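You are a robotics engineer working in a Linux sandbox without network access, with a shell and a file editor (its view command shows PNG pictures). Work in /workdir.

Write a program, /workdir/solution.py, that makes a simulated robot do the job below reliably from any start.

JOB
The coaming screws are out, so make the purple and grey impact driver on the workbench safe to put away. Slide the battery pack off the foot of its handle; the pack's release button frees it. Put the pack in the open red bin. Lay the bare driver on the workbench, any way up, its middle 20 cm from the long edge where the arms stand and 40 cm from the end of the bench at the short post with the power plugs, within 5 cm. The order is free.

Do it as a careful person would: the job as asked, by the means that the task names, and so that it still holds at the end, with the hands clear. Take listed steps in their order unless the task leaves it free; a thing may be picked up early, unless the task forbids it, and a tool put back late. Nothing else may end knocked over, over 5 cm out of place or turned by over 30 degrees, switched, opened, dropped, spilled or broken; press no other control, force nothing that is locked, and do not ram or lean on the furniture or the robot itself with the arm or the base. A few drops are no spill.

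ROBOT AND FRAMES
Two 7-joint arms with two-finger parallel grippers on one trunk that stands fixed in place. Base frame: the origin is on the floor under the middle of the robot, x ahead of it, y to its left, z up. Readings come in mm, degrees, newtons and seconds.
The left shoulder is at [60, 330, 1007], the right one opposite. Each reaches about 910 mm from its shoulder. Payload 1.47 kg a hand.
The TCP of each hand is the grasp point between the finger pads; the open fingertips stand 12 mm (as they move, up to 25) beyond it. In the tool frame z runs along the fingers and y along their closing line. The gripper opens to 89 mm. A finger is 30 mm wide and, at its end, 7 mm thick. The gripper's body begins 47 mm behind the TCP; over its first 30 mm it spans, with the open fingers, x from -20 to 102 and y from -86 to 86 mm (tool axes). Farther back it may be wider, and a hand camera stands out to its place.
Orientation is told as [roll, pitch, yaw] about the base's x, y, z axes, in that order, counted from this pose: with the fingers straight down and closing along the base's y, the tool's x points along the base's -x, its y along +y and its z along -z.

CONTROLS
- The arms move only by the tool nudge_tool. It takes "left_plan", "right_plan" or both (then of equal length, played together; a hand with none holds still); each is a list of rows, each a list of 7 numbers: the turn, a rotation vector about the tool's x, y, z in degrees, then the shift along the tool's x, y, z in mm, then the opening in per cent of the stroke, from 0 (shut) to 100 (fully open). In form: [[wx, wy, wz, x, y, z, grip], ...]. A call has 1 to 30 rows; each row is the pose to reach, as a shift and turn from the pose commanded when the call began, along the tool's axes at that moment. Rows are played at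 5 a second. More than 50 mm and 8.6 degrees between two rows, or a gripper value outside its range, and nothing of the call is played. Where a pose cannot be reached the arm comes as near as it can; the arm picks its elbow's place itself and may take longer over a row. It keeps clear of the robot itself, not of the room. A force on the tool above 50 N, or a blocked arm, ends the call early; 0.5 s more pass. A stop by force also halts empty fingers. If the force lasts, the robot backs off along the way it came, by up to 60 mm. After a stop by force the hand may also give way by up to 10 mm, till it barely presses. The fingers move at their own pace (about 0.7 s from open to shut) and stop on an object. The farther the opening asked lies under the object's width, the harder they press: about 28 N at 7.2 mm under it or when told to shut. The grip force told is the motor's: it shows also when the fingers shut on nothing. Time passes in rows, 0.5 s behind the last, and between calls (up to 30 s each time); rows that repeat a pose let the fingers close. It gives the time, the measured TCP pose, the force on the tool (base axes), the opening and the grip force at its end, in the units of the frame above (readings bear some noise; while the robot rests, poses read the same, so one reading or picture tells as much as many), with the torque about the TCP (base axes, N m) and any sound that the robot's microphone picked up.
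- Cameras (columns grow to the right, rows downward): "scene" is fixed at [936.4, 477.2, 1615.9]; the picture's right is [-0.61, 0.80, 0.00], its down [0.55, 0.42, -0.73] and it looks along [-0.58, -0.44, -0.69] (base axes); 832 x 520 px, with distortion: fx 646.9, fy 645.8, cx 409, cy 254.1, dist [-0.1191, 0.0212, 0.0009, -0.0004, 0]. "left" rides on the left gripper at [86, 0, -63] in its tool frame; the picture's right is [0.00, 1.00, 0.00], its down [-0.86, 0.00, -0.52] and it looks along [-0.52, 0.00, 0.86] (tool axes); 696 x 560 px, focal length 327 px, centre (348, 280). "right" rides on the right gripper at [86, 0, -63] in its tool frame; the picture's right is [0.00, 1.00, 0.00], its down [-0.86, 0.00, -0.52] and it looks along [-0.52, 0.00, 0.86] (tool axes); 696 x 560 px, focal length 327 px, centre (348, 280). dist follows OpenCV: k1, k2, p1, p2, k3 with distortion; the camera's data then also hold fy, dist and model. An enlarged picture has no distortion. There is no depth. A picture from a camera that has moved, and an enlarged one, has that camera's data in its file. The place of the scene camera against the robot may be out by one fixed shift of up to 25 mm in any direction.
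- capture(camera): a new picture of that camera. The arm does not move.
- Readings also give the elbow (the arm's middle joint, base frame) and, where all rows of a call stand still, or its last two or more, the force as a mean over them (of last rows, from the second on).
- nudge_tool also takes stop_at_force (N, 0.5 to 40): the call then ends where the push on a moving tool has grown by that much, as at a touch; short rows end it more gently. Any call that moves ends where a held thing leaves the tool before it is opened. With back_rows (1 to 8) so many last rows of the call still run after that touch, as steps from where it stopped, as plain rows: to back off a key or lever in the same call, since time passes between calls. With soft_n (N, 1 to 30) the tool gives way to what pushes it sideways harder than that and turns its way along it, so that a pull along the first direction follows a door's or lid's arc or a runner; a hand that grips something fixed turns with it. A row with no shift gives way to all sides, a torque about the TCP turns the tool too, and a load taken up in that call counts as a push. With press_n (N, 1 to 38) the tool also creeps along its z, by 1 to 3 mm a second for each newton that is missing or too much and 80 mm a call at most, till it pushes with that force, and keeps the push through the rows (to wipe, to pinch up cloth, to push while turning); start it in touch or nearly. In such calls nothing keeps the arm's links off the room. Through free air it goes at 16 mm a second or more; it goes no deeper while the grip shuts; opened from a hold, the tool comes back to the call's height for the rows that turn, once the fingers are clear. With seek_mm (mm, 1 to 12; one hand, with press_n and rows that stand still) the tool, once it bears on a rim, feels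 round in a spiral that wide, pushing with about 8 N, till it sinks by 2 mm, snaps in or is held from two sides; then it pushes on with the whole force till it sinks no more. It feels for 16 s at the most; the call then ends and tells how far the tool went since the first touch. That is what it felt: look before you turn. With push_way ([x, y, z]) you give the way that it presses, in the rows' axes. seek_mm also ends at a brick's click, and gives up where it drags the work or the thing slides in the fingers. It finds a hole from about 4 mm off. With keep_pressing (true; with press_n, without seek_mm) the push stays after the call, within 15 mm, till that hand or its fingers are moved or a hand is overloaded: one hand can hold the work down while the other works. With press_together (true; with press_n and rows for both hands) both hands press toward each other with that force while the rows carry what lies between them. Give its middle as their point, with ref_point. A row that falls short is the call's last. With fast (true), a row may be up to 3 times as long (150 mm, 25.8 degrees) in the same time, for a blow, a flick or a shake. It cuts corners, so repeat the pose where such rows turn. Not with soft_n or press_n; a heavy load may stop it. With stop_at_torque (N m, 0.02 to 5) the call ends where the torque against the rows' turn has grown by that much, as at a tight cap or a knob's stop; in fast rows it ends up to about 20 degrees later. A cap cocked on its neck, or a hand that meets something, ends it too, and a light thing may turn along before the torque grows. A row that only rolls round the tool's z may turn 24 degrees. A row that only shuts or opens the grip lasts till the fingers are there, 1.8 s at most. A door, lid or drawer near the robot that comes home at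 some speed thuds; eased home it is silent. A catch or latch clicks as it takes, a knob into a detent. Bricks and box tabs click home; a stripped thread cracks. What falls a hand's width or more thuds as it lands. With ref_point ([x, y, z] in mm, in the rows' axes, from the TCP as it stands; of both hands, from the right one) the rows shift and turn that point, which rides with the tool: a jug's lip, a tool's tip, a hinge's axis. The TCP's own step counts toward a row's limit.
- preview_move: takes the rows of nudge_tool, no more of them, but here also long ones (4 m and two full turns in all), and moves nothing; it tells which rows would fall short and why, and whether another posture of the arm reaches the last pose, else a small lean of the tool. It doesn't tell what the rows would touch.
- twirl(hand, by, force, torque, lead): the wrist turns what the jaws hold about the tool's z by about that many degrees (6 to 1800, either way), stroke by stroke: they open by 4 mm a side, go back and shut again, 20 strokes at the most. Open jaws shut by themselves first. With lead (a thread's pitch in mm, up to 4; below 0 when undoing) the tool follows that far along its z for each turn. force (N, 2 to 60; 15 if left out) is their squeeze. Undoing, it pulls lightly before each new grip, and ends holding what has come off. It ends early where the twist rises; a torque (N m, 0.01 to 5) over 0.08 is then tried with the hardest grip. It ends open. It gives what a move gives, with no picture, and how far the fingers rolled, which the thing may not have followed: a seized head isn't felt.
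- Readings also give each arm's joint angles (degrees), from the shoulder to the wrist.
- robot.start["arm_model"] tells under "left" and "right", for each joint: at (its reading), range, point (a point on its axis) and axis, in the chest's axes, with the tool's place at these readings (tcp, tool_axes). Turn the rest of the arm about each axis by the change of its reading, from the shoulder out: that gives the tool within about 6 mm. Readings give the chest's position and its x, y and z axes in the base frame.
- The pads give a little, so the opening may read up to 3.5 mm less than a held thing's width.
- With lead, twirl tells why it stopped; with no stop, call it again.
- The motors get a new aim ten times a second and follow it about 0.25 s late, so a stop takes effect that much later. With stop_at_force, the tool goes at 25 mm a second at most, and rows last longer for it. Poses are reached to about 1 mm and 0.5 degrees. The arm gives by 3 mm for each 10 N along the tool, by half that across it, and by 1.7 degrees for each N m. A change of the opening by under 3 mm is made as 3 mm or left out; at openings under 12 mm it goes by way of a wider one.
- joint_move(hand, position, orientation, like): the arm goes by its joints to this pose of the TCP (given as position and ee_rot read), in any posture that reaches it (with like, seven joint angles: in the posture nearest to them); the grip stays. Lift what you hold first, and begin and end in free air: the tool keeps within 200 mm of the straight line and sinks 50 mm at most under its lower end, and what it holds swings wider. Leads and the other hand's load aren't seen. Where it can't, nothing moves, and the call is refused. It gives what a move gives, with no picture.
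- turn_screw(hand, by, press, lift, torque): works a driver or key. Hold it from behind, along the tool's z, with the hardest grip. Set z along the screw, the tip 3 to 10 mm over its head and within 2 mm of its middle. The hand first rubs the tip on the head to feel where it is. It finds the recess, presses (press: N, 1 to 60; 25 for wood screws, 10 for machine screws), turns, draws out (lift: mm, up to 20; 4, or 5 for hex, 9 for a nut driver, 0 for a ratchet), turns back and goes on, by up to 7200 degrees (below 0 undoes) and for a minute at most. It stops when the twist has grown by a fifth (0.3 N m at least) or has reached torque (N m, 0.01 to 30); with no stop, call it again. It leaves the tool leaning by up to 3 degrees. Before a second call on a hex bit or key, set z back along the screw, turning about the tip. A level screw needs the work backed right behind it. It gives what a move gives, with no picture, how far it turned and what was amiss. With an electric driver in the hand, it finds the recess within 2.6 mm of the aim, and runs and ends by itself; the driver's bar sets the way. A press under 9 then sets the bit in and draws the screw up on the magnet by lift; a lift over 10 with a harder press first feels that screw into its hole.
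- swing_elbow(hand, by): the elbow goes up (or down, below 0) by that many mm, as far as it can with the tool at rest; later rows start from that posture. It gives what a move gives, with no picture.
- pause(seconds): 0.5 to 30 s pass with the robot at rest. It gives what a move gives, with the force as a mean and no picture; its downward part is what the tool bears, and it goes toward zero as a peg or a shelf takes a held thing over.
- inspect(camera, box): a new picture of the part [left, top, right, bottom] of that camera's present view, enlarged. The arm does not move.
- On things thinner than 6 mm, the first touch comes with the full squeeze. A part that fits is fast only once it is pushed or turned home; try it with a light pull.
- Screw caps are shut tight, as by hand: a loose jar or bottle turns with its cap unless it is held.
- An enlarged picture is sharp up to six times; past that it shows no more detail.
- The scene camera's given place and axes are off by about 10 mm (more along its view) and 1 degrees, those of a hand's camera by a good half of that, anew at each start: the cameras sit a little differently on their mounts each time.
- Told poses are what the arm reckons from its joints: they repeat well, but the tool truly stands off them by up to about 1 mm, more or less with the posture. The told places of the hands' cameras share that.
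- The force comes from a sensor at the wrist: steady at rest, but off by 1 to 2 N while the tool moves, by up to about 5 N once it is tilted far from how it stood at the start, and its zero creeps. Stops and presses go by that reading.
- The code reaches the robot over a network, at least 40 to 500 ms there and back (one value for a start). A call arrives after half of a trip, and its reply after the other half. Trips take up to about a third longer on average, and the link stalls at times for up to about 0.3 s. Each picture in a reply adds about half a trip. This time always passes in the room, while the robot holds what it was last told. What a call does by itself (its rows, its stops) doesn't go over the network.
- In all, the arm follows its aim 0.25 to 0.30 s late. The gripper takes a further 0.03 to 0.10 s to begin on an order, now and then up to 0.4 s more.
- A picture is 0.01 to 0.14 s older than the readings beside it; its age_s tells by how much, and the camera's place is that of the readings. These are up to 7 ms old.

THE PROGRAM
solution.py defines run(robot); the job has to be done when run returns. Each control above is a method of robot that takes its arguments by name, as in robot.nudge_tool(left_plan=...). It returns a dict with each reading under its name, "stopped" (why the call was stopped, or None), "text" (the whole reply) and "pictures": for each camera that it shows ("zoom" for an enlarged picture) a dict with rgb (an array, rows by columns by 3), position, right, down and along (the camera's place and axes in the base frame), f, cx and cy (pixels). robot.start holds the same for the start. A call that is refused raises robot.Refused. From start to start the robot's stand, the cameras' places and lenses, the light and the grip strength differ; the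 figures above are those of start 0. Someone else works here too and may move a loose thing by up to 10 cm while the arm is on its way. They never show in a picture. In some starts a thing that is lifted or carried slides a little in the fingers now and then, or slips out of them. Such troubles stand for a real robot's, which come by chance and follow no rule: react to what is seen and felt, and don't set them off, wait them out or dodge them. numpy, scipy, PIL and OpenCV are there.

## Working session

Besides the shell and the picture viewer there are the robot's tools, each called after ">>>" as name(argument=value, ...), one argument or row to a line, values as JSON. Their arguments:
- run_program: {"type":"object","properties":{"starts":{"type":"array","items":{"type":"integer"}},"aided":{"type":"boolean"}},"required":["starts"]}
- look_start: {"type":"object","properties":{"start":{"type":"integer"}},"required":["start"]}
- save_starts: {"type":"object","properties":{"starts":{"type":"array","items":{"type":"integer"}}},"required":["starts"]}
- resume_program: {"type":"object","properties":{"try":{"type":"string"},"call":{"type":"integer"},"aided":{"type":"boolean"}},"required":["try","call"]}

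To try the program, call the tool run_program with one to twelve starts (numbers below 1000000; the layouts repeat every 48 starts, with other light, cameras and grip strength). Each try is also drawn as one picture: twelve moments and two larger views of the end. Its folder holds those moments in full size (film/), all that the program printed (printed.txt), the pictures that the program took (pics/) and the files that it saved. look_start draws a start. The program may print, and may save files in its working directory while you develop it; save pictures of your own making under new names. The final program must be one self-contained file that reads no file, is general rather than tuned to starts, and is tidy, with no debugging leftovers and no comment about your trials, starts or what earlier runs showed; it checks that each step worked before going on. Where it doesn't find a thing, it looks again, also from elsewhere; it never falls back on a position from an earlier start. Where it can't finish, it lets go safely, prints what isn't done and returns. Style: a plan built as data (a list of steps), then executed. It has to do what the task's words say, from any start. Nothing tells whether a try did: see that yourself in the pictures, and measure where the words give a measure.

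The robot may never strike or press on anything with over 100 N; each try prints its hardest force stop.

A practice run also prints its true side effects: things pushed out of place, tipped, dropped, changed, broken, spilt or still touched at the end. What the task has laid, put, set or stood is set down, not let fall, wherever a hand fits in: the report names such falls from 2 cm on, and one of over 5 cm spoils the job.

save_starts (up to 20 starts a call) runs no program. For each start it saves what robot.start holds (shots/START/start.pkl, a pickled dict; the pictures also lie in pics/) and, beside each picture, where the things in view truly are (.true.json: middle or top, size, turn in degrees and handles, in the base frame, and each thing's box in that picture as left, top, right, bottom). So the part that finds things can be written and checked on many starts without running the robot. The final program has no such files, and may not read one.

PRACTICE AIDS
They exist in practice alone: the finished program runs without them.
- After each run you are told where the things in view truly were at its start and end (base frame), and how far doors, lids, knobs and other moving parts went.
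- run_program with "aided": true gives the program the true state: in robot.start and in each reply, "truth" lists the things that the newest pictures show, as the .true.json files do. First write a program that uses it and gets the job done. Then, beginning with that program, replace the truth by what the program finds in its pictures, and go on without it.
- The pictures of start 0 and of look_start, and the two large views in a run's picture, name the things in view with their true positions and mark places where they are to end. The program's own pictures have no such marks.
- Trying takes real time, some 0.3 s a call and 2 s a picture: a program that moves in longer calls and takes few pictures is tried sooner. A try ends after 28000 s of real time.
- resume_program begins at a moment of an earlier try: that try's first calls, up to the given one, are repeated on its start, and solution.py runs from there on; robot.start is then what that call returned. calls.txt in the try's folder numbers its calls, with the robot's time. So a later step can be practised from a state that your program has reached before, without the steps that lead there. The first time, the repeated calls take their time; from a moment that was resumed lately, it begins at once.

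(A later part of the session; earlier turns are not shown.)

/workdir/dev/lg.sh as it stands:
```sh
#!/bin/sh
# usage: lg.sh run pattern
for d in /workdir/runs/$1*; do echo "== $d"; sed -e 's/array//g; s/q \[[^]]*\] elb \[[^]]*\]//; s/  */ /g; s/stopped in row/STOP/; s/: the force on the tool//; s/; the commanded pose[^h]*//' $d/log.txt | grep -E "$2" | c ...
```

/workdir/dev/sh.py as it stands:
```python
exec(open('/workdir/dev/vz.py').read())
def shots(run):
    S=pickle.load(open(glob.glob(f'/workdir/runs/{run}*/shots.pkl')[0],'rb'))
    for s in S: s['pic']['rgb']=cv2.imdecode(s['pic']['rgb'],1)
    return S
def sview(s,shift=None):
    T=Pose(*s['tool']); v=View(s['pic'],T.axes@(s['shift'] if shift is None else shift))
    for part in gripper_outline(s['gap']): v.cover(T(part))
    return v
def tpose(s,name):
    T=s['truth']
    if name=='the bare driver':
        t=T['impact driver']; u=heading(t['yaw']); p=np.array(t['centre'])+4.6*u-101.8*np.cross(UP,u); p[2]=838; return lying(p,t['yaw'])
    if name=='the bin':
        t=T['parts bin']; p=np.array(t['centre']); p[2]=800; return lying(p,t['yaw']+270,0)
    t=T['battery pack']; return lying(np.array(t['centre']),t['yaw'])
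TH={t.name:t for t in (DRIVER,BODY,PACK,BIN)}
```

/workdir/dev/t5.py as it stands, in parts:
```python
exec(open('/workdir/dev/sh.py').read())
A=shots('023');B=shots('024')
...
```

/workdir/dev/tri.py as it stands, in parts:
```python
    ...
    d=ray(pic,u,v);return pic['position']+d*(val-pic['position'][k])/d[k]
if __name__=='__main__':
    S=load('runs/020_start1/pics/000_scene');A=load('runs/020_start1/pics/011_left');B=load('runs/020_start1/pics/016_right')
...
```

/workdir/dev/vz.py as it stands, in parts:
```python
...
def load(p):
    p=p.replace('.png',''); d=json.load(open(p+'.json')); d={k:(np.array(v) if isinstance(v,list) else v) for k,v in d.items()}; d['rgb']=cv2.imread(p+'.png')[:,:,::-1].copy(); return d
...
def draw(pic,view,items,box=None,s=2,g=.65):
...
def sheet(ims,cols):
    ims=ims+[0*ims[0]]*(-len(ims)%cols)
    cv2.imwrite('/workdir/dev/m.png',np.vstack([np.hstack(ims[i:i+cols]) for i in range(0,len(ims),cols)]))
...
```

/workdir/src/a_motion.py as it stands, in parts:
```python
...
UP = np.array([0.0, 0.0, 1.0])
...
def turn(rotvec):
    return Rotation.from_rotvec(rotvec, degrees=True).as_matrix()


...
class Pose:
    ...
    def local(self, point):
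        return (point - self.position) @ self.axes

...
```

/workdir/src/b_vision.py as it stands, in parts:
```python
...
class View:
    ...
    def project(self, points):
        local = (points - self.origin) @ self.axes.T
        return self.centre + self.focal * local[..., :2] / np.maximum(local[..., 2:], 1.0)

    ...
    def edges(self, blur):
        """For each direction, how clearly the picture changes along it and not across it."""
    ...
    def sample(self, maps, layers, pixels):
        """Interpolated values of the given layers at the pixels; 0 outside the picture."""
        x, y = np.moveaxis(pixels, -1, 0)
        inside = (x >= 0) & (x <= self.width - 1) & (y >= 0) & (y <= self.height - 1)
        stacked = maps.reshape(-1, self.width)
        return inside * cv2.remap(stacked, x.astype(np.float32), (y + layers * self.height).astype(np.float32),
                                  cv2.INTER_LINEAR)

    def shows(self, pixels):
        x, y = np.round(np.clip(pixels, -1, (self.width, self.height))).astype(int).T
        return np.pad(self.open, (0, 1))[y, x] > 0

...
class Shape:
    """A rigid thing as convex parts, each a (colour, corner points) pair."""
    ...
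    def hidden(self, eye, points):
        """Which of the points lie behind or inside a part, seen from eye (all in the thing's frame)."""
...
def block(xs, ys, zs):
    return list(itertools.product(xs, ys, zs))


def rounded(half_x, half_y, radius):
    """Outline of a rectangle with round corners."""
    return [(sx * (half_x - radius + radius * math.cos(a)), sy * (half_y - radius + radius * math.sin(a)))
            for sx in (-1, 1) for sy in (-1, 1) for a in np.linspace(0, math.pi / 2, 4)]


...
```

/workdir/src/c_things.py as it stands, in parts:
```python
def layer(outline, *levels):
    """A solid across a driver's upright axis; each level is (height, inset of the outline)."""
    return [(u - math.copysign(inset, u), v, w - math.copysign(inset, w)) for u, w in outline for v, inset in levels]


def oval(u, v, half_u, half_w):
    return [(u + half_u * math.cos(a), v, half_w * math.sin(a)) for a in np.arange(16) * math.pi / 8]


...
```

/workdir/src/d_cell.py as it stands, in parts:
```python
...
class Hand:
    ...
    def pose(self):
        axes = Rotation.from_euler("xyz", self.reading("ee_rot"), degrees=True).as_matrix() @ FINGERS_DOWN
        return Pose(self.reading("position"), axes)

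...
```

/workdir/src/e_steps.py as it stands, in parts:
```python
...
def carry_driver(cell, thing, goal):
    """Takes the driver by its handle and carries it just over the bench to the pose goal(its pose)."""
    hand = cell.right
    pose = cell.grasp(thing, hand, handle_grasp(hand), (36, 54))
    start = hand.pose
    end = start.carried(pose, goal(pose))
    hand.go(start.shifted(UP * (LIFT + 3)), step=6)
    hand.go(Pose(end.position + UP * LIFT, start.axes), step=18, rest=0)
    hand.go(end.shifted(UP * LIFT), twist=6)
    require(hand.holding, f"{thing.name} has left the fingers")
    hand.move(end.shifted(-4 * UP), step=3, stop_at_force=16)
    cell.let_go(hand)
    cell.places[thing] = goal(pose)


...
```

>>> run_program(
  starts=[0,2,4,7],
  aided=true,
)

```text
start 0: the program ran to its end; ended at 243 s after 122 calls; force stops 0; side effects: none; picture: runs/025_start0/film.png
truly, at the start (base frame, mm): impact driver middle [596.0, 67.0, 832.0], turned 44.0 degrees; battery pack middle [670.0, -3.0, 838.0], turned 44.0 degrees; parts bin middle [520.0, 350.0, 862.0], turned -180.0 degrees; staging bench top top [596.0, 80.0, 800.0], turned 90.0 degrees; impact driver direction switch middle [575.0, 85.0, 835.0], slid to -4.0 (shut -4.0, open 4.0); impact driver chuck middle [596.0, 150.0, 829.0], turned to -0.0 degrees (shut 0.0, open 360.0); impact driver trigger middle [600.0, 89.0, 832.0], slid to -0.0 (shut 0.0, open 8.0)
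truly, at the end (base frame, mm): impact driver middle [580.0, -198.0, 831.0], turned -123.0 degrees; battery pack middle [520.0, 360.0, 842.0], turned 0.0 degrees; parts bin middle [520.0, 350.0, 862.0], turned -180.0 degrees; staging bench top top [596.0, 80.0, 800.0], turned 90.0 degrees; impact driver chuck middle [599.0, -279.0, 828.0], turned to -0.0 degrees (shut 0.0, open 360.0); impact driver trigger middle [581.0, -220.0, 831.0], slid to -0.0 (shut 0.0, open 8.0); impact driver direction switch middle [604.0, -211.0, 834.0], slid to -3.9 (shut -4.0, open 4.0); battery charger middle [710.0, -435.0, 824.0], turned 90.0 degrees; wooden wedge middle [720.0, 440.0, 809.0], turned -180.0 degrees; battery charger plug middle [695.0, -598.0, 875.0], turned -180.0 degrees; wooden wedge middle [720.0, 486.0, 809.0], turned -180.0 degrees; wooden wedge middle [720.0, 532.0, 809.0], turned -180.0 degrees; battery charger cord middle [709.0, -557.0, 811.0]; aft toe rail middle [838.0, 393.0, 819.0], turned 90.0 degrees; forward toe rail middle [838.0, -252.0, 819.0], turned 90.0 degrees; old bronze screw middle [694.0, 630.0, 809.0], turned 102.0 degrees
truly, parts that move: impact driver direction switch slides from -4 (shut) to 4 (open) mm: -4 at the start, -4 to -3.9 on the way, -3.9 at the end; impact driver chuck turns from 0 (shut) to 360 (open) degrees: -0 at the start, -0 to -0 on the way, -0 at the end; impact driver trigger slides from 0 (shut) to 8 (open) mm: -0 at the start, -0 to -0 on the way, -0 at the end; impact driver pack release button slides from 0 (shut) to 4 (open) mm: -0 at the start, -0 to 4 on the way, -0 at the end
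Done: the pack is in the bin and the bare driver lies at its place.
top 800.2 cams [-2.3  2.5 -2.5] [-2.6  4.3  3.4] presses 1

start 2: the program ran to its end; ended at 228 s after 119 calls; force stops 0; side effects: none; picture: runs/025_start2/film.png
truly, at the start (base frame, mm): impact driver middle [596.0, -33.0, 832.0], turned 44.0 degrees; battery pack middle [670.0, -103.0, 838.0], turned 44.0 degrees; parts bin middle [520.0, 250.0, 862.0], turned -180.0 degrees; staging bench top top [596.0, -20.0, 800.0], turned 90.0 degrees; impact driver direction switch middle [575.0, -15.0, 835.0], slid to -4.0 (shut -4.0, open 4.0); impact driver chuck middle [596.0, 50.0, 829.0], turned to -0.0 degrees (shut 0.0, open 360.0); impact driver trigger middle [600.0, -11.0, 832.0], slid to -0.0 (shut 0.0, open 8.0)
truly, at the end (base frame, mm): impact driver middle [577.0, -299.0, 831.0], turned -124.0 degrees; battery pack middle [521.0, 261.0, 842.0], turned 1.0 degrees; parts bin middle [520.0, 250.0, 862.0], turned -180.0 degrees; staging bench top top [596.0, -20.0, 800.0], turned 90.0 degrees; impact driver trigger middle [577.0, -321.0, 831.0], slid to -0.0 (shut 0.0, open 8.0); impact driver direction switch middle [601.0, -312.0, 834.0], slid to -3.9 (shut -4.0, open 4.0); impact driver chuck middle [593.0, -381.0, 828.0], turned to -0.0 degrees (shut 0.0, open 360.0); wooden wedge middle [720.0, 340.0, 809.0], turned -180.0 degrees; wooden wedge middle [720.0, 386.0, 809.0], turned -180.0 degrees; wooden wedge middle [720.0, 432.0, 809.0], turned -180.0 degrees; battery charger middle [710.0, -535.0, 824.0], turned 90.0 degrees; screw tray middle [710.0, 540.0, 816.0], turned -180.0 degrees; forward toe rail middle [838.0, -352.0, 819.0], turned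 90.0 degrees; aft toe rail middle [838.0, 293.0, 819.0], turned 90.0 degrees; battery charger plug middle [695.0, -698.0, 875.0], turned -180.0 degrees
truly, parts that move: impact driver direction switch slides from -4 (shut) to 4 (open) mm: -4 at the start, -4 to -3.9 on the way, -3.9 at the end; impact driver chuck turns from 0 (shut) to 360 (open) degrees: -0 at the start, -0 to -0 on the way, -0 at the end; impact driver trigger slides from 0 (shut) to 8 (open) mm: -0 at the start, -0 to -0 on the way, -0 at the end; impact driver pack release button slides from 0 (shut) to 4 (open) mm: -0 at the start, -0 to 4 on the way, -0 at the end
Done: the pack is in the bin and the bare driver lies at its place.
top 800.8 cams [-8.9  1.   9.5] [-10.6  -2.    7.3] presses 1

start 4: the program ran to its end; ended at 237 s after 118 calls; force stops 0; side effects: none; picture: runs/025_start4/film.png
truly, at the start (base frame, mm): impact driver middle [596.0, 17.0, 832.0], turned 44.0 degrees; battery pack middle [670.0, -53.0, 838.0], turned 44.0 degrees; parts bin middle [520.0, 300.0, 862.0], turned -180.0 degrees; staging bench top top [596.0, 30.0, 800.0], turned 90.0 degrees; impact driver direction switch middle [575.0, 35.0, 835.0], slid to -4.0 (shut -4.0, open 4.0); impact driver chuck middle [596.0, 100.0, 829.0], turned to -0.0 degrees (shut 0.0, open 360.0); impact driver trigger middle [600.0, 39.0, 832.0], slid to -0.0 (shut 0.0, open 8.0)
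truly, at the end (base frame, mm): impact driver middle [580.0, -253.0, 831.0], turned -119.0 degrees; battery pack middle [519.0, 310.0, 842.0], turned 0.0 degrees; parts bin middle [520.0, 300.0, 862.0], turned -180.0 degrees; staging bench top top [596.0, 30.0, 800.0], turned 90.0 degrees; impact driver chuck middle [604.0, -333.0, 828.0], turned to -0.0 degrees (shut 0.0, open 360.0); impact driver trigger middle [583.0, -275.0, 831.0], slid to -0.0 (shut 0.0, open 8.0); impact driver direction switch middle [605.0, -264.0, 834.0], slid to -3.9 (shut -4.0, open 4.0); wooden wedge middle [720.0, 390.0, 809.0], turned -180.0 degrees; wooden wedge middle [720.0, 436.0, 809.0], turned -180.0 degrees; battery charger middle [710.0, -485.0, 824.0], turned 90.0 degrees; wooden wedge middle [720.0, 482.0, 809.0], turned -180.0 degrees; old bronze screw middle [694.0, 580.0, 809.0], turned 102.0 degrees; old bronze screw middle [713.0, 580.0, 809.0], turned 92.0 degrees; screw tray middle [710.0, 590.0, 816.0], turned -180.0 degrees; aft toe rail middle [838.0, 343.0, 819.0], turned 90.0 degrees; forward toe rail middle [838.0, -302.0, 819.0], turned 90.0 degrees
truly, parts that move: impact driver direction switch slides from -4 (shut) to 4 (open) mm: -4 at the start, -4 to -3.9 on the way, -3.9 at the end; impact driver chuck turns from 0 (shut) to 360 (open) degrees: -0 at the start, -0 to -0 on the way, -0 at the end; impact driver trigger slides from 0 (shut) to 8 (open) mm: -0 at the start, -0 to -0 on the way, -0 at the end; impact driver pack release button slides from 0 (shut) to 4 (open) mm: -0 at the start, -0 to 4 on the way, -0 at the end
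Done: the pack is in the bin and the bare driver lies at its place.
top 800.5 cams [ 5.4 -4.5  1.8] [-9.6 -1.3 10.5] presses 1

start 7: the program ran to its end; ended at 328 s after 147 calls; force stops 0; side effects: none; picture: runs/025_start7/film.png
truly, at the start (base frame, mm): impact driver middle [596.0, -33.0, 832.0], turned 44.0 degrees; battery pack middle [670.0, -103.0, 838.0], turned 44.0 degrees; parts bin middle [520.0, 250.0, 862.0], turned -180.0 degrees; staging bench top top [596.0, -20.0, 800.0], turned 90.0 degrees; impact driver chuck middle [596.0, 50.0, 829.0], turned to -0.0 degrees (shut 0.0, open 360.0); impact driver direction switch middle [575.0, -15.0, 835.0], slid to -4.0 (shut -4.0, open 4.0); impact driver trigger middle [600.0, -11.0, 832.0], slid to -0.0 (shut 0.0, open 8.0)
truly, at the end (base frame, mm): impact driver middle [548.0, -307.0, 831.0], turned -119.0 degrees; battery pack middle [521.0, 254.0, 826.0], turned 0.0 degrees; parts bin middle [520.0, 250.0, 862.0], turned -180.0 degrees; staging bench top top [596.0, -20.0, 800.0], turned 90.0 degrees; impact driver direction switch middle [574.0, -318.0, 834.0], slid to -3.9 (shut -4.0, open 4.0); impact driver trigger middle [551.0, -329.0, 831.0], slid to -0.0 (shut 0.0, open 8.0); impact driver chuck middle [573.0, -387.0, 828.0], turned to -0.0 degrees (shut 0.0, open 360.0); wooden wedge middle [720.0, 340.0, 809.0], turned -180.0 degrees; wooden wedge middle [720.0, 386.0, 809.0], turned -180.0 degrees; wooden wedge middle [720.0, 432.0, 809.0], turned -180.0 degrees; battery charger middle [710.0, -535.0, 824.0], turned 90.0 degrees; old bronze screw middle [694.0, 530.0, 809.0], turned 102.0 degrees; screw tray middle [710.0, 540.0, 816.0], turned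 -180.0 degrees; forward toe rail middle [838.0, -352.0, 819.0], turned 90.0 degrees; aft toe rail middle [838.0, 293.0, 819.0], turned 90.0 degrees; battery charger plug middle [695.0, -698.0, 875.0], turned -180.0 degrees
truly, parts that move: impact driver chuck turns from 0 (shut) to 360 (open) degrees: -0 at the start, -0 to -0 on the way, -0 at the end; impact driver direction switch slides from -4 (shut) to 4 (open) mm: -4 at the start, -4 to -3.9 on the way, -3.9 at the end; impact driver trigger slides from 0 (shut) to 8 (open) mm: -0 at the start, -0 to -0 on the way, -0 at the end; impact driver pack release button slides from 0 (shut) to 4 (open) mm: -0 at the start, -0 to 4 on the way, -0 at the end
Setback in the step 'put the pack in the red bin': the left hand was stopped: stopped in row 10 (left hand): the held thing left the tool; the commanded pose is now the measured one.
Done: the pack is in the bin and the bare driver lies at its place.
top 800.0 cams [-3.6 -3.8  3.1] [-3.5  0.2 -8.8] presses 1
```

```bash
cd /workdir && cp solution.py dev/sol_025.py; dev/lg.sh 025 "bench|heard|rock (0|[0-9]*[05]) |offset|down|weight|purple" 130; echo; sed -e 's/array//g; s/q \[[^]]*\] elb \[[^]]*\]//; s/  */ /g' runs/025_start7/log.txt | awk '/weight/{c++} /purple/{p++} p>=1' | cut -c1-140 | grep -v swing | head -64
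```

```text
== /workdir/runs/025_start0
 * bench [ 380. -598. 800.] 0.0 0.38 [-5. -8. 0.]
99 nudge r [ 488. -147. 872.] yaw -203 F [-6.4 -7.4 1.4] g 89.2 heard: click
 * rock 0 [-12.8 -15.8 4.8] [-1.3 0.8 -0. ] -7.270579971532634
 * rock 0 [-18.5 -26.4 7.9] [-0.3 0.2 -0.5] -7.621799345060857
 * rock 0 [-20.9 -31.8 6.8] [ 0.1 -0. -0.8] -8.005096836137735
 * rock 15 [-16.3 -38.4 -0.5] [ 2.7 -1.6 -0.9] -8.640986435408129
117 nudge r [ 501. -110. 870.] yaw -186 F [-18.2 -34.9 -2.4] g 89.2 heard: pop
 * offset 20.46851240320117
 * offset 94.85791168213176
 * offset 98.67596735566259
 * purple []
 * weight [ 0.2 -0.3 -3.4] 44.0
 * down [-0.4 -0.6 6.1] [ 0.1 0. -3.3]
 * purple [(3174, ([17., -5., 45.])), (221, ([-13., -12., 45.]))]
== /workdir/runs/025_start2
 * bench [ 376. -698. 800.] -0.0 0.34 [-9. -8. 0.]
92 nudge r [ 485. -156. 872.] yaw -202 F [-6.5 -6.7 2.2] g 89.3 heard: click
 * rock 0 [-12.9 -16.1 3.6] [-1.3 0.8 -1. ] -7.728991548310555
 * rock 0 [-18.1 -26.6 3.3] [-0.7 0.4 -1.4] -7.927232938223896
 * rock 0 [-20.9 -32.8 2.9] [-0. 0. -1.5] -8.315460939806247
 * rock 15 [-14.2 -39. -4.4] [ 3.2 -1.9 -0.8] -8.723794773111132
110 nudge r [ 497. -118. 871.] yaw -186 F [-18.9 -35.6 -3.5] g 89.3 heard: pop
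 * offset 23.352944139872367
 * offset 102.42675986329147
 * offset 101.53675565753404
 * purple [(289, ([-287., -3., 45.]))]
 * weight [ 0. -0.4 -3.8] 44.0
 * down [ 0.2 -0.1 4.8] [ 0.1 -0.8 -2.7]
 * purple [(3988, ([21., -2., 45.])), (203, ([-14., 28., 45.]))]
== /workdir/runs/025_start4
 * bench [ 380. -652. 800.] 0.0 0.37 [ -5. -12. 0.]
95 nudge r [ 482. -146. 872.] yaw -202 F [-6.7 -5.3 2.2] g 89.2 heard: click
 * rock 0 [-12.1 -16.8 3.1] [-3. 1.7 -0.9] -6.717259337188322
 * rock 0 [-15.9 -27.8 4. ] [-0.8 0.5 -1.2] -7.314080698865493
 * rock 0 [-17.8 -34.6 2.7] [ 0.4 -0.2 -1.4] -7.4774630176349115
 * rock 15 [-12.8 -38.5 -5. ] [ 0.4 -0.2 -1.1] -7.181255675626625
114 nudge r [ 493. -111. 871.] yaw -183 F [-16.5 -37. -2.6] g 89.2 heard: pop
118 nudge l [545. -9. 858.] yaw 239 F [ 0.3 -0.2 0.5] g 0.0 heard: click
118 nudge r [ 470. -140. 877.] yaw -180 F [0.6 1.1 0.5] g 88.4 heard: click
 * offset 12.083045973594572
 * offset 86.68339224826376
 * offset 86.46421775393554
 * purple []
 * weight [ 0.3 -0.5 -3.3] 44.4
 * down [ 0.8 -0.2 1.6] [ 0.5 0.2 -2.1]
 * purple [(3459, ([17., -2., 45.])), (283, ([-14., -3., 45.]))]
== /workdir/runs/025_start7
 * bench [ 350. -708. 800.] 0.5 0.33 [-35. -18. 0.]
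106 nudge r [ 482. -163. 871.] yaw -203 F [-6.1 -8. 1.3] g 89.2 heard: click
 * rock 0 [-12.1 -17.5 2.3] [-1.2 0.7 -1.1] -6.7289346312889835
 * rock 0 [-16.8 -27.3 3.2] [ 0.1 -0.1 -1.3] -7.480319940957272
 * rock 0 [-19.9 -34.4 4.5] [ 0.7 -0.4 -1.3] -7.487661655804646
 * rock 15 [-14.8 -37.1 -5. ] [ 0.6 -0.3 -1.2] -7.21230282870964
129 nudge r [ 491. -127. 870.] yaw -184 F [-16. -36.2 -5.1] g 89.2 heard: pop
132 nudge l [546. -28. 858.] yaw 237 F [-0.1 -0.2 -0.2] g 0.0 heard: click
132 nudge r [ 467. -155. 877.] yaw -181 F [-0.4 0. 0. ] g 88.5 heard: click
 * offset 22.098868749327423
 * offset 91.96485674305723
 * offset 92.08531078719906
 * purple []
 * purple []
 * weight [-0.4 -0.4 -3.3] 75.9
 * down [ 0.2 -0.1 28. ] [-0.6 -0.3 -1.8]
 * purple [(2468, ([32., -1., 45.]))]

 * purple []
186 nudge r [ 541. -361. 1120.] yaw -230 F [-0.1 0.5 0.3] g 88.5 
191 nudge l [ 520. -74. 1034.] yaw 49 F [-0.1 0. -0.1] g 88.9 
 search #25 the pack 0.59 (([ 484., -113., 838.]), 48) err u -0.5 v -2.9 yaw 180.0 tilt 86
 follow #25 the pack 0.59 (([ 484., -113., 838.]), -132) err u -0.6 v -2.7 yaw -0.0 tilt 86
195 nudge l [500. -96. 934.] yaw 48 F [ 0. -0.1 -0.1] g 88.9 
 follow #26 the pack 0.57 (([ 484., -114., 838.]), -132) err u 1.0 v -2.1 yaw -0.0 tilt 86
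200 nudge l [ 485. -113. 864.] yaw 48 F [-0.2 -0.2 0.3] g 88.9 
202 nudge l [ 485. -113. 865.] yaw 48 F [-0.2 -0.2 2.8] g 43.8 
205 nudge l [ 486. -112. 996.] yaw 48 F [ 0. 0.1 -0.2] g 0.0 stopped in row 10 (left hand): the held thing left the tool; the commanded pose
210 nudge l [ 540. 360. 1120.] yaw 230 F [-0.4 -0.1 -0.1] g 88.9 
213 nudge l [ 452. 251. 1058.] yaw 180 F [-0.4 0.3 0.1] g 88.9 
 search #27 the bin 0.55 (([516., 248., 800.]), 90) err u -2.2 v 3.7 yaw -0.1 tilt 0
 follow #27 the bin 0.55 (([516., 248., 800.]), 90) err u -2.4 v 3.5 yaw -0.2 tilt 0
 * purple []
 search #29 the pack 0.00 
218 nudge l [ 540. 360. 1120.] yaw 230 F [-0.2 0.1 -0.2] g 88.9 
 search #30 the pack 0.32 (([629., -92., 822.]), -41) err u -141.1 v 43.8 yaw 95.6 tilt 0
226 nudge l [ 380. 150. 1121.] yaw 0 F [-0.2 0. 0. ] g 88.9 
 search #31 the pack 0.54 (([ 490., -147., 822.]), -137) err u -2.0 v -10.6 yaw 0.1 tilt 0
230 nudge l [ 533. -107. 998.] yaw 43 F [ 0. -0.4 0. ] g 88.9 
 search #32 the pack 0.16 (([ 660., -112., 822.]), 148) err u -149.4 v 79.9 yaw -74.7 tilt 0
 follow #32 the pack 0.29 (([ 495., -153., 822.]), -138) err u -1.2 v -2.4 yaw -1.3 tilt 0
237 nudge l [ 538. 360. 1120.] yaw 230 F [-0.3 -0.2 -0.2] g 88.9 
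 search #33 the pack 0.31 (([631., -97., 822.]), -42) err u -139.2 v 49.2 yaw 94.7 tilt 0
 follow #33 the pack 0.22 (([ 494., -154., 822.]), -131) err u 0.4 v -3.0 yaw 6.2 tilt 0
248 nudge l [ 381. 149. 1120.] yaw 0 F [-0.1 0.1 0. ] g 88.9 
 search #34 the pack 0.54 (([ 495., -151., 822.]), -137) err u -2.2 v -4.5 yaw -0.5 tilt 0
 follow #34 the pack 0.54 (([ 495., -151., 822.]), -137) err u -2.4 v -4.3 yaw -0.3 tilt 0
254 nudge l [ 510. -135. 899.] yaw 42 F [-0.2 -0.3 0.2] g 88.9 
 follow #35 the pack 0.31 (([ 495., -154., 822.]), -137) err u -0.8 v -2.5 yaw -0.3 tilt 0
259 nudge l [ 495. -151. 830.] yaw 43 F [-0.3 -0.1 0.4] g 88.9 
261 nudge l [ 496. -152. 832.] yaw 43 F [-0.4 -0.3 2.9] g 75.9 
264 nudge l [ 495. -151. 990.] yaw 43 F [-0.4 -0.4 -3.3] g 75.9 
 * weight [-0.4 -0.4 -3.3] 75.9
269 nudge l [463. 253. 995.] yaw 180 F [-0.5 -0.1 -3.5] g 75.9 
 search #36 the bin 0.44 (([514., 249., 800.]), 90) err u -1.3 v 6.1 yaw -0.1 tilt 0
 follow #36 the bin 0.44 (([515., 249., 800.]), 90) err u -1.4 v 4.5 yaw 0.1 tilt 0
275 nudge l [515. 254. 989.] yaw 180 F [-0.4 0.2 -3.3] g 75.9 
281 nudge l [516. 254. 862.] yaw 180 F [-0.6 -0.3 -1.8] g 75.9 stopped in row 29 (left hand): the force on the tool changed by as much as wa
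 * down [ 0.2 -0.1 28. ] [-0.6 -0.3 -1.8]
283 nudge l [515. 253. 863.] yaw 180 F [-0.4 0.1 0.2] g 88.9 
286 nudge l [515. 252. 992.] yaw 180 F [-0.1 0. -0.1] g 88.9 
288 nudge l [ 450. 254. 1057.] yaw 180 F [-0.3 0. 0.1] g 88.9 
 search #37 the bin 0.56 (([516., 248., 800.]), 90) err u -2.3 v 3.6 yaw 0.1 tilt 0
 follow #37 the bin 0.56 (([516., 248., 800.]), 90) err u -2.4 v 3.5 yaw 0.1 tilt 0
 * purple [(2468, ([32., -1., 45.]))]
294 nudge r [ 633. -89. 1003.] yaw -214 F [0.1 0.6 0.1] g 88.5 
 search #39 the bare driver 0.47 (([560., -69., 838.]), -119) err u 0.0 v -3.6 yaw -1.0 tilt 87
 follow #39 the bare driver 0.47 (([560., -68., 838.]), -119) err u -0.4 v -3.5 yaw -1.2 tilt 87
 search #40 the bare driver 0.47 (([560., -68., 838.]), -119) err u -0.5 v -3.5 yaw -1.3 tilt 87
 follow #40 the bare driver 0.47 (([560., -68., 838.]), -119) err u -0.4 v -3.5 yaw -1.2 tilt 87
299 nudge r [637. -89. 904.] yaw -213 F [-0.1 0.6 0.2] g 88.5 
 follow #41 the bare driver 0.45 (([563., -69., 838.]), -119) err u -1.4 v -0.9 yaw -1.2 tilt 87
304 nudge r [637. -88. 834.] yaw -214 F [0. 0.7 0.4] g 88.5 
306 nudge r [637. -87. 835.] yaw -214 F [1.5 2.5 2.4] g 45.1 
307 nudge r [637. -88. 849.] yaw -214 F [ 0.5 0.2 -6.4] g 45.1 
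311 nudge r [ 533. -280. 848.] yaw -214 F [ 1. 1.6 -4.5] g 45.1 
312 nudge r [ 532. -280. 848.] yaw -214 F [ 1.3 1. -4.5] g 45.1 
314 nudge r [ 532. -280. 836.] yaw -214 F [-3.1 1.1 2.8] g 45.1 
317 nudge r [ 532. -280. 836.] yaw -214 F [0.1 0.6 0.3] g 66.5 
319 nudge r [ 531. -281. 882.] yaw -213 F [0.1 0.7 0.3] g 66.5 
320 nudge r [ 531. -281. 995.] yaw -213 F [0.1 0.5 0.4] g 88.5 
322 nudge r [ 532. -280. 1004.] yaw -214 F [0. 0.4 0.3] g 88.5 
```

View /workdir/runs/025_start7/film.png

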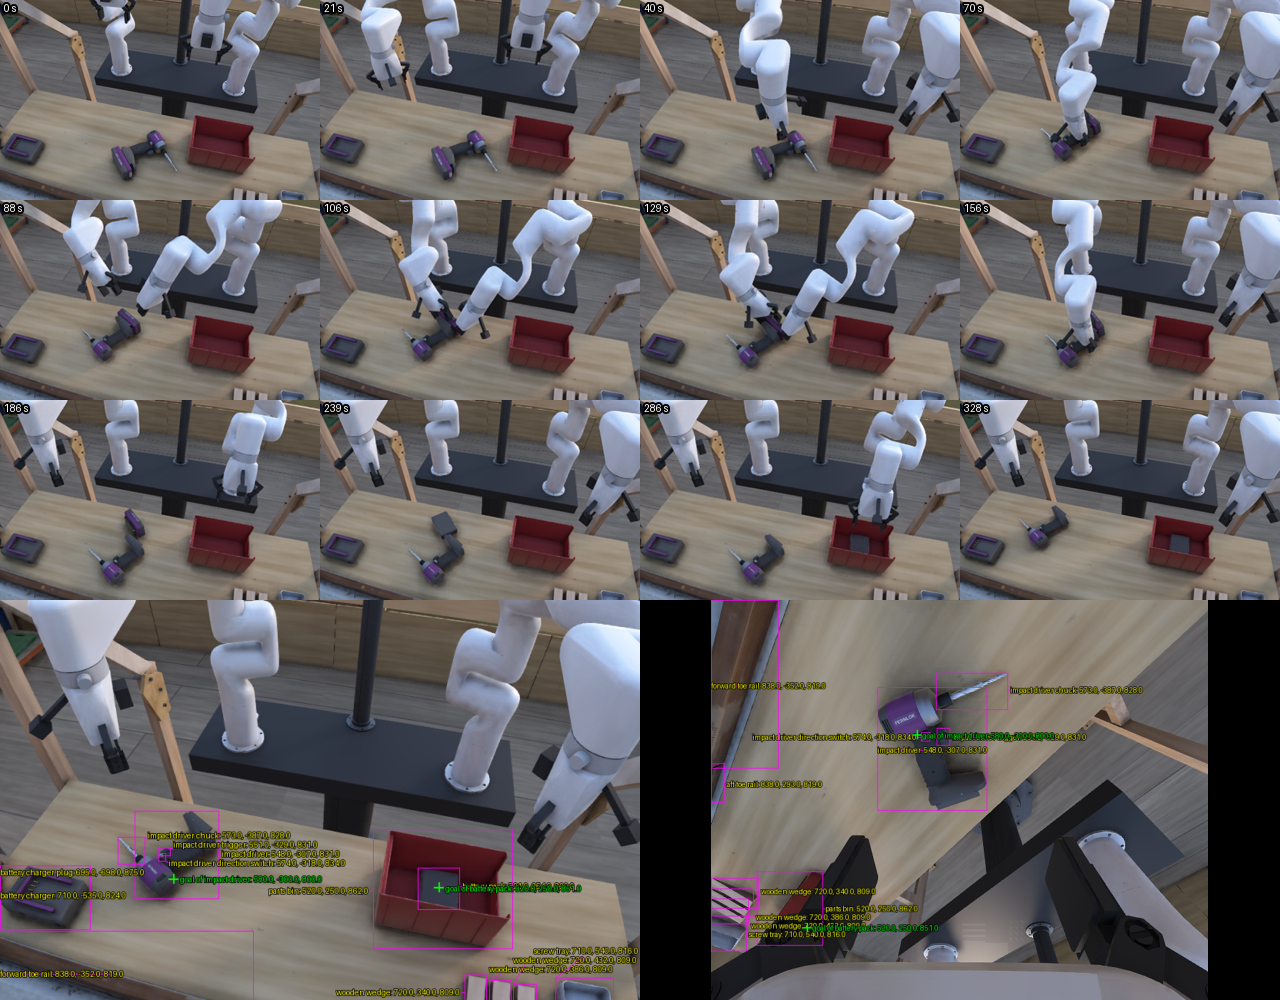

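```bash
cd /workdir
cat > dev/ba.py <<'E'
exec(open('/workdir/dev/sh.py').read())
from scipy.optimize import least_squares
from scipy.sparse import lil_matrix
P0=dict(hu=56,hw=37.5,rc=5,c=2.5,g0=-22,g1=-4,p1=11.5, t0=-42,t1=43,t2=22,tw=27, b1=60.5,bv0=-3,bv1=9,bw=14,
 r0=-42,r1=36,rv=13,rw=33, fu=0,fh=52,fw=34,fr=14,f0=22,f1=29, mu=-8,mv=39,mh=42,mw=27, ou=-23,ov=48,oh=24,ow=19,
 hu0=-24,hh0=21,hw0=16,hv1=95,hu1=-20,hh1=23,hw1=17,hu2=-13,hh2=21,hw2=16,
 tr0=9,tr1=20,trv0=105,trv1=125,trw=7, s0=-7,s1=3,sv0=120,sv1=128,sw=24,
 ax=160,a0=-59,ar0=24,a1=-45,ar1=30,a2=1,ar2=30,a3=14,ar3=28,a4=24,ar4=19,c1=45,cr=10,b2=95,br=4.5,b3=129,br2=3)
def slab(hu,hw,r,v0,v1,c): return layer(rounded(hu,hw,r),(v0,c),(v0+c,0),(v1-c,0),(v1,c))
def parts(p):
    globals().update(p)
    def bar(*S): return [(u,ax+r*math.cos(a),r*math.sin(a)) for u,r in S for a in np.arange(20)*math.pi/10]
    pack=[('grey',slab(hu,hw,rc,g0,g1,c)),('purple',slab(hu,hw,rc,g1,p1,c)),('grey',block((t0,t1),(p1,t2),(-tw,tw))),('light',block((hu,b1),(bv0,bv1),(-bw,bw)))]
    body=[('grey',block((r0,r1),(rv,f0),(-rw,rw))),
      ('grey',[(u+fu,v,w) for u,v,w in layer(rounded(fh,fw,fr),(f0,0),(f1,0))]+oval(mu,mv,mh,mw)+oval(ou,ov,oh,ow)),
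      ('grey',oval(hu0,ov,hh0,hw0)+oval(hu1,hv1,hh1,hw1)+oval(hu2,134,hh2,hw2)),
      ('grey',block((tr0,tr1),(trv0,trv1),(-trw,trw))),('light',block((s0,s1),(sv0,sv1),(0,sw))),
      ('grey',bar((a0,ar0),(a1,ar1))),('purple',bar((a1,ar1),(a2,ar2))),('light',bar((a2,ar2),(a3,ar3),(a4,ar4))),('grey',bar((a4,cr),(c1,cr))),('light',bar((c1,br),(b2,br),(b3,br2)))]
    return pack+body
def rim(shape,pose,view,spacing=6):
    eye=pose.local(view.origin);out=[];off=0
    for _,corners in shape.parts:
        px=view.project(pose(corners)); ring=cv2.convexHull(px.astype(np.float32),returnPoints=False)[:,0]
        al=np.roll(px[ring],-1,0)-px[ring]; ends=np.append(0,np.cumsum(np.linalg.norm(al,axis=1)))
        at=np.arange(spacing/2,ends[-1],max(spacing,ends[-1]/150)); side=np.searchsorted(ends,at)-1; sh=(at-ends[side])/np.diff(ends)[side]
        i,j=ring[side],np.roll(ring,-1)[side]; pts=corners[i]*(1-sh[:,None])+corners[j]*sh[:,None]
        n=np.c_[-al[side,1],al[side,0]]; n/=np.linalg.norm(n,axis=1)[:,None]
        ok=~shape.hidden(eye,pts)&view.shows(view.project(pose.position+pts@pose.axes.T))
        out.append(np.c_[i+off,j+off,sh,n][ok]); off+=len(corners)
    return np.vstack(out)
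def collect(runs):
    D=[]
    for r in runs:
        last={}
        for k,s in enumerate(shots(r)):
            names={u[1] for u in s['uses'] if u[2] is not None and u[3]>0.28}
            for nm in names-{'the bin'}:
                need={'the driver':'battery pack','the pack':'battery pack','the bare driver':'impact driver'}[nm]
                if need not in s['seen']: continue
                t=s['truth'][need]
                T=tpose(s,nm)
                if nm=='the pack' and t['tilt']<60:
                    T=Pose(t['centre'],turn(UP*t['yaw'])@turn([-90,0,0]))
                d=np.linalg.norm(T.position-s['pic']['position'])
                if d>420: continue
                key=(nm,s['side'],tuple((s['tool'][0]/15).round()))
                if key in last: continue
                last[key]=1
                D.append(dict(s=s,name=nm,T=T,cam=(r,s['side']),view=sview(s),k=k))
    return D
if __name__=='__main__':
    import sys
    D=collect(sys.argv[1:]); cams=sorted({d['cam'] for d in D}); K=list(P0); print(len(D),len(cams))
    if os.path.exists('/workdir/dev/ba.json'): P1={**P0,**json.load(open('/workdir/dev/ba.json'))}
    else: P1=P0
    nP=len(K); x=np.r_[[P1[k] for k in K],np.zeros(3+3*len(cams)+5*len(D))].astype(float)
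    rng={'the driver':slice(0,14),'the pack':slice(0,4),'the bare driver':slice(4,14)}
    def state(x):
        PT=parts(dict(zip(K,x[:nP]))); C={n:np.vstack([c for _,c in PT[r]]) for n,r in rng.items()}; out=[]
        for m,d in enumerate(D):
            s=d['s'];T=Pose(*s['tool']); ci=nP+3+3*cams.index(d['cam']); R=turn(T.axes@x[ci:ci+3]); piv=T(0,0,8)
            org=piv+R@(np.array(s['pic']['position'])+T.axes@(s['shift']+x[nP:nP+3])-piv)
            axes=np.array([s['pic'][a] for a in ('right','down','along')])@R.T
            q=x[nP+3+3*len(cams)+5*m:][:5]; po=Pose(d['T'].position+q[:3],turn(UP*q[3])@d['T'].axes@turn([q[4],0,0]))
            out.append((org,axes,po))
        return PT,C,out
    sig=np.r_[np.full(nP,6.),[2]*3,[0.6]*3*len(cams),[1.2,1.2,0.6,0.6,0.4]*len(D)]
    x0=x.copy(); x0[:nP]=[P0[k] for k in K]
    for it,rad in enumerate((5,4,3,2.5,2,1.5)):
        PT,C,out=state(x); obs=[]
        for d,(org,axes,po) in zip(D,out):
            v=d['view']; v.origin,v.axes=org,axes; M=rim(Shape(*PT[rng[d['name']]]),po,v)
            i,j=M[:,0].astype(int),M[:,1].astype(int); pts=po.position+(C[d['name']][i]*(1-M[:,2:3])+C[d['name']][j]*M[:,2:3])@po.axes.T
            px=v.project(pts); ppm=v.focal/np.linalg.norm(pts-org,axis=1); n=M[:,3:5]
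            t=np.linspace(-1,1,41)[None]*rad*ppm[:,None]
            lay=(np.round(np.arctan2(n[:,1],n[:,0])/math.pi*12)%12)[:,None]
            e=v.sample(v.edges(0.7),lay,px[:,None]+t[...,None]*n[:,None])*np.exp(-0.7*np.linspace(-1,1,41)**2)
            b=e.argmax(1); w=e.max(1); ok=(w>0.2)&(b>0)&(b<40)
            obs.append((i[ok],j[ok],M[ok,2:3],n[ok],(px+t[np.arange(len(b)),b][:,None]*n)[ok],w[ok]/np.maximum(ppm[ok],1.2)))
        def res(x):
            PT,C,out=state(x); R=[]
            for d,(org,axes,po),(i,j,sh,n,q,w) in zip(D,out,obs):
                L=(po.position+(C[d['name']][i]*(1-sh)+C[d['name']][j]*sh)@po.axes.T-org)@axes.T; v=d['view']
                r=((v.centre+v.focal*L[:,:2]/L[:,2:]-q)*n).sum(1)*w*2
                R.append(0.5*np.sign(r)*np.sqrt(np.log1p(r*r)))
            return np.r_[np.concatenate(R),(x-x0)/sig]
        nr=sum(len(o[0]) for o in obs); S=lil_matrix((nr+len(x),len(x)),dtype=int); a=0
        for m,(d,o) in enumerate(zip(D,obs)):
            b=a+len(o[0]); ci=nP+3+3*cams.index(d['cam']); pi=nP+3+3*len(cams)+5*m
            S[a:b,:nP+3]=1; S[a:b,ci:ci+3]=1; S[a:b,pi:pi+5]=1; a=b
        for k in range(len(x)): S[nr+k,k]=1
        sol=least_squares(res,x,jac_sparsity=S.tocsr(),max_nfev=8,x_scale=1.0,tr_options=dict(atol=1e-8,btol=1e-8)); x=sol.x
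        print(it,nr,round(sol.cost/nr,4),'bias',x[nP:nP+3],flush=True)
    print({k:round(float(v),1) for k,v in zip(K,x)}); json.dump({k:round(float(v),1) for k,v in zip(K,x)},open('/workdir/dev/ba.json','w'))
    np.set_printoptions(precision=2)
    for n,c in enumerate(cams): print(c,x[nP+3+3*n:][:3])
    Q=x[nP+3+3*len(cams):].reshape(-1,5); print('pose dev mean',Q.mean(0),'sd',Q.std(0))
    PT,C,out=state(x); ims=[]
    pick=[m for m,d in enumerate(D) if d['cam'][0]==sys.argv[-1]]
    for m in pick[:4]+pick[-5:-3]:
        d=D[m]; v=d['view']; v.origin,v.axes=out[m][:2]
        ims.append(cv2.resize(draw(d['s']['pic'],v,[(Shape(*PT[rng[d['name']]]),out[m][2])],box='auto',s=2)(480,440),None,fx=.7,fy=.7,interpolation=cv2.INTER_AREA))
    sheet(ims,3)
E
time python dev/ba.py 023 025_start0 025_start2 025_start4 025_start7 024
```

```text
91 12
0 24096 0.078 bias [ 1.1  0.3 -2. ]
1 25050 0.0542 bias [ 1.5  0.3 -2.4]
2 24669 0.0376 bias [ 1.5  0.4 -2.4]
3 24455 0.03 bias [ 1.6  0.4 -2.4]
4 24171 0.0222 bias [ 1.6  0.4 -2.4]
5 23856 0.0147 bias [ 1.6  0.4 -2.4]
{'hu': 55.7, 'hw': 37.7, 'rc': 4.4, 'c': 2.3, 'g0': -22.4, 'g1': -5.7, 'p1': 10.5, 't0': -39.0, 't1': 45.8, 't2': 19.6, 'tw': 28.8, 'b1': 59.6, 'bv0': -1.0, 'bv1': 10.1, 'bw': 15.8, 'r0': -37.7, 'r1': 36.1, 'rv': 12.7, 'rw': 34.5, 'fu': 0.3, 'fh': 51.0, 'fw': 34.2, 'fr': 19.8, 'f0': 21.1, 'f1': 28.5, 'mu': -7.1, 'mv': 38.4, 'mh': 42.2, 'mw': 26.3, 'ou': -21.3, 'ov': 47.5, 'oh': 25.6, 'ow': 17.3, 'hu0': -25.4, 'hh0': 21.8, 'hw0': 16.5, 'hv1': 96.0, 'hu1': -20.3, 'hh1': 22.4, 'hw1': 21.7, 'hu2': -11.8, 'hh2': 18.2, 'hw2': 19.2, 'tr0': 9.2, 'tr1': 19.1, 'trv0': 102.8, 'trv1': 124.9, 'trw': 3.9, 's0': -2.1, 's1': 3.6, 'sv0': 122.4, 'sv1': 130.4, 'sw': 19.6, 'ax': 161.3, 'a0': -59.0, 'ar0': 25.7, 'a1': -45.8, 'ar1': 29.0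, 'a2': -0.1, 'ar2': 29.2, 'a3': 20.5, 'ar3': 23.9, 'a4': 26.0, 'ar4': 12.0, 'c1': 45.7, 'cr': 9.4, 'b2': 83.8, 'br': 2.9, 'b3': 129.4, 'br2': 1.2}
('023', 'left') [-0.12  0.04 -0.39]
('023', 'right') [-0.02  0.38 -0.18]
('024', 'left') [ 0.08 -0.33 -0.38]
('024', 'right') [ 0.39 -0.46  0.53]
('025_start0', 'left') [-0.19  0.34 -0.34]
('025_start0', 'right') [-0.29 -0.14 -0.05]
('025_start2', 'left') [-0.27  0.31  0.04]
('025_start2', 'right') [-0.53  0.25 -0.4 ]
('025_start4', 'left') [-0.39  0.26  0.39]
('025_start4', 'right') [ 0.19 -0.   -0.11]
('025_start7', 'left') [ 0.73 -0.25 -0.1 ]
('025_start7', 'right') [0.99 0.54 0.34]
pose dev mean [-0.03  0.21  0.   -0.01 -0.  ] sd [0.87 0.93 0.38 0.25 0.11]
real	1m51.682s
user	2m40.626s
sys	0m3.541s
```

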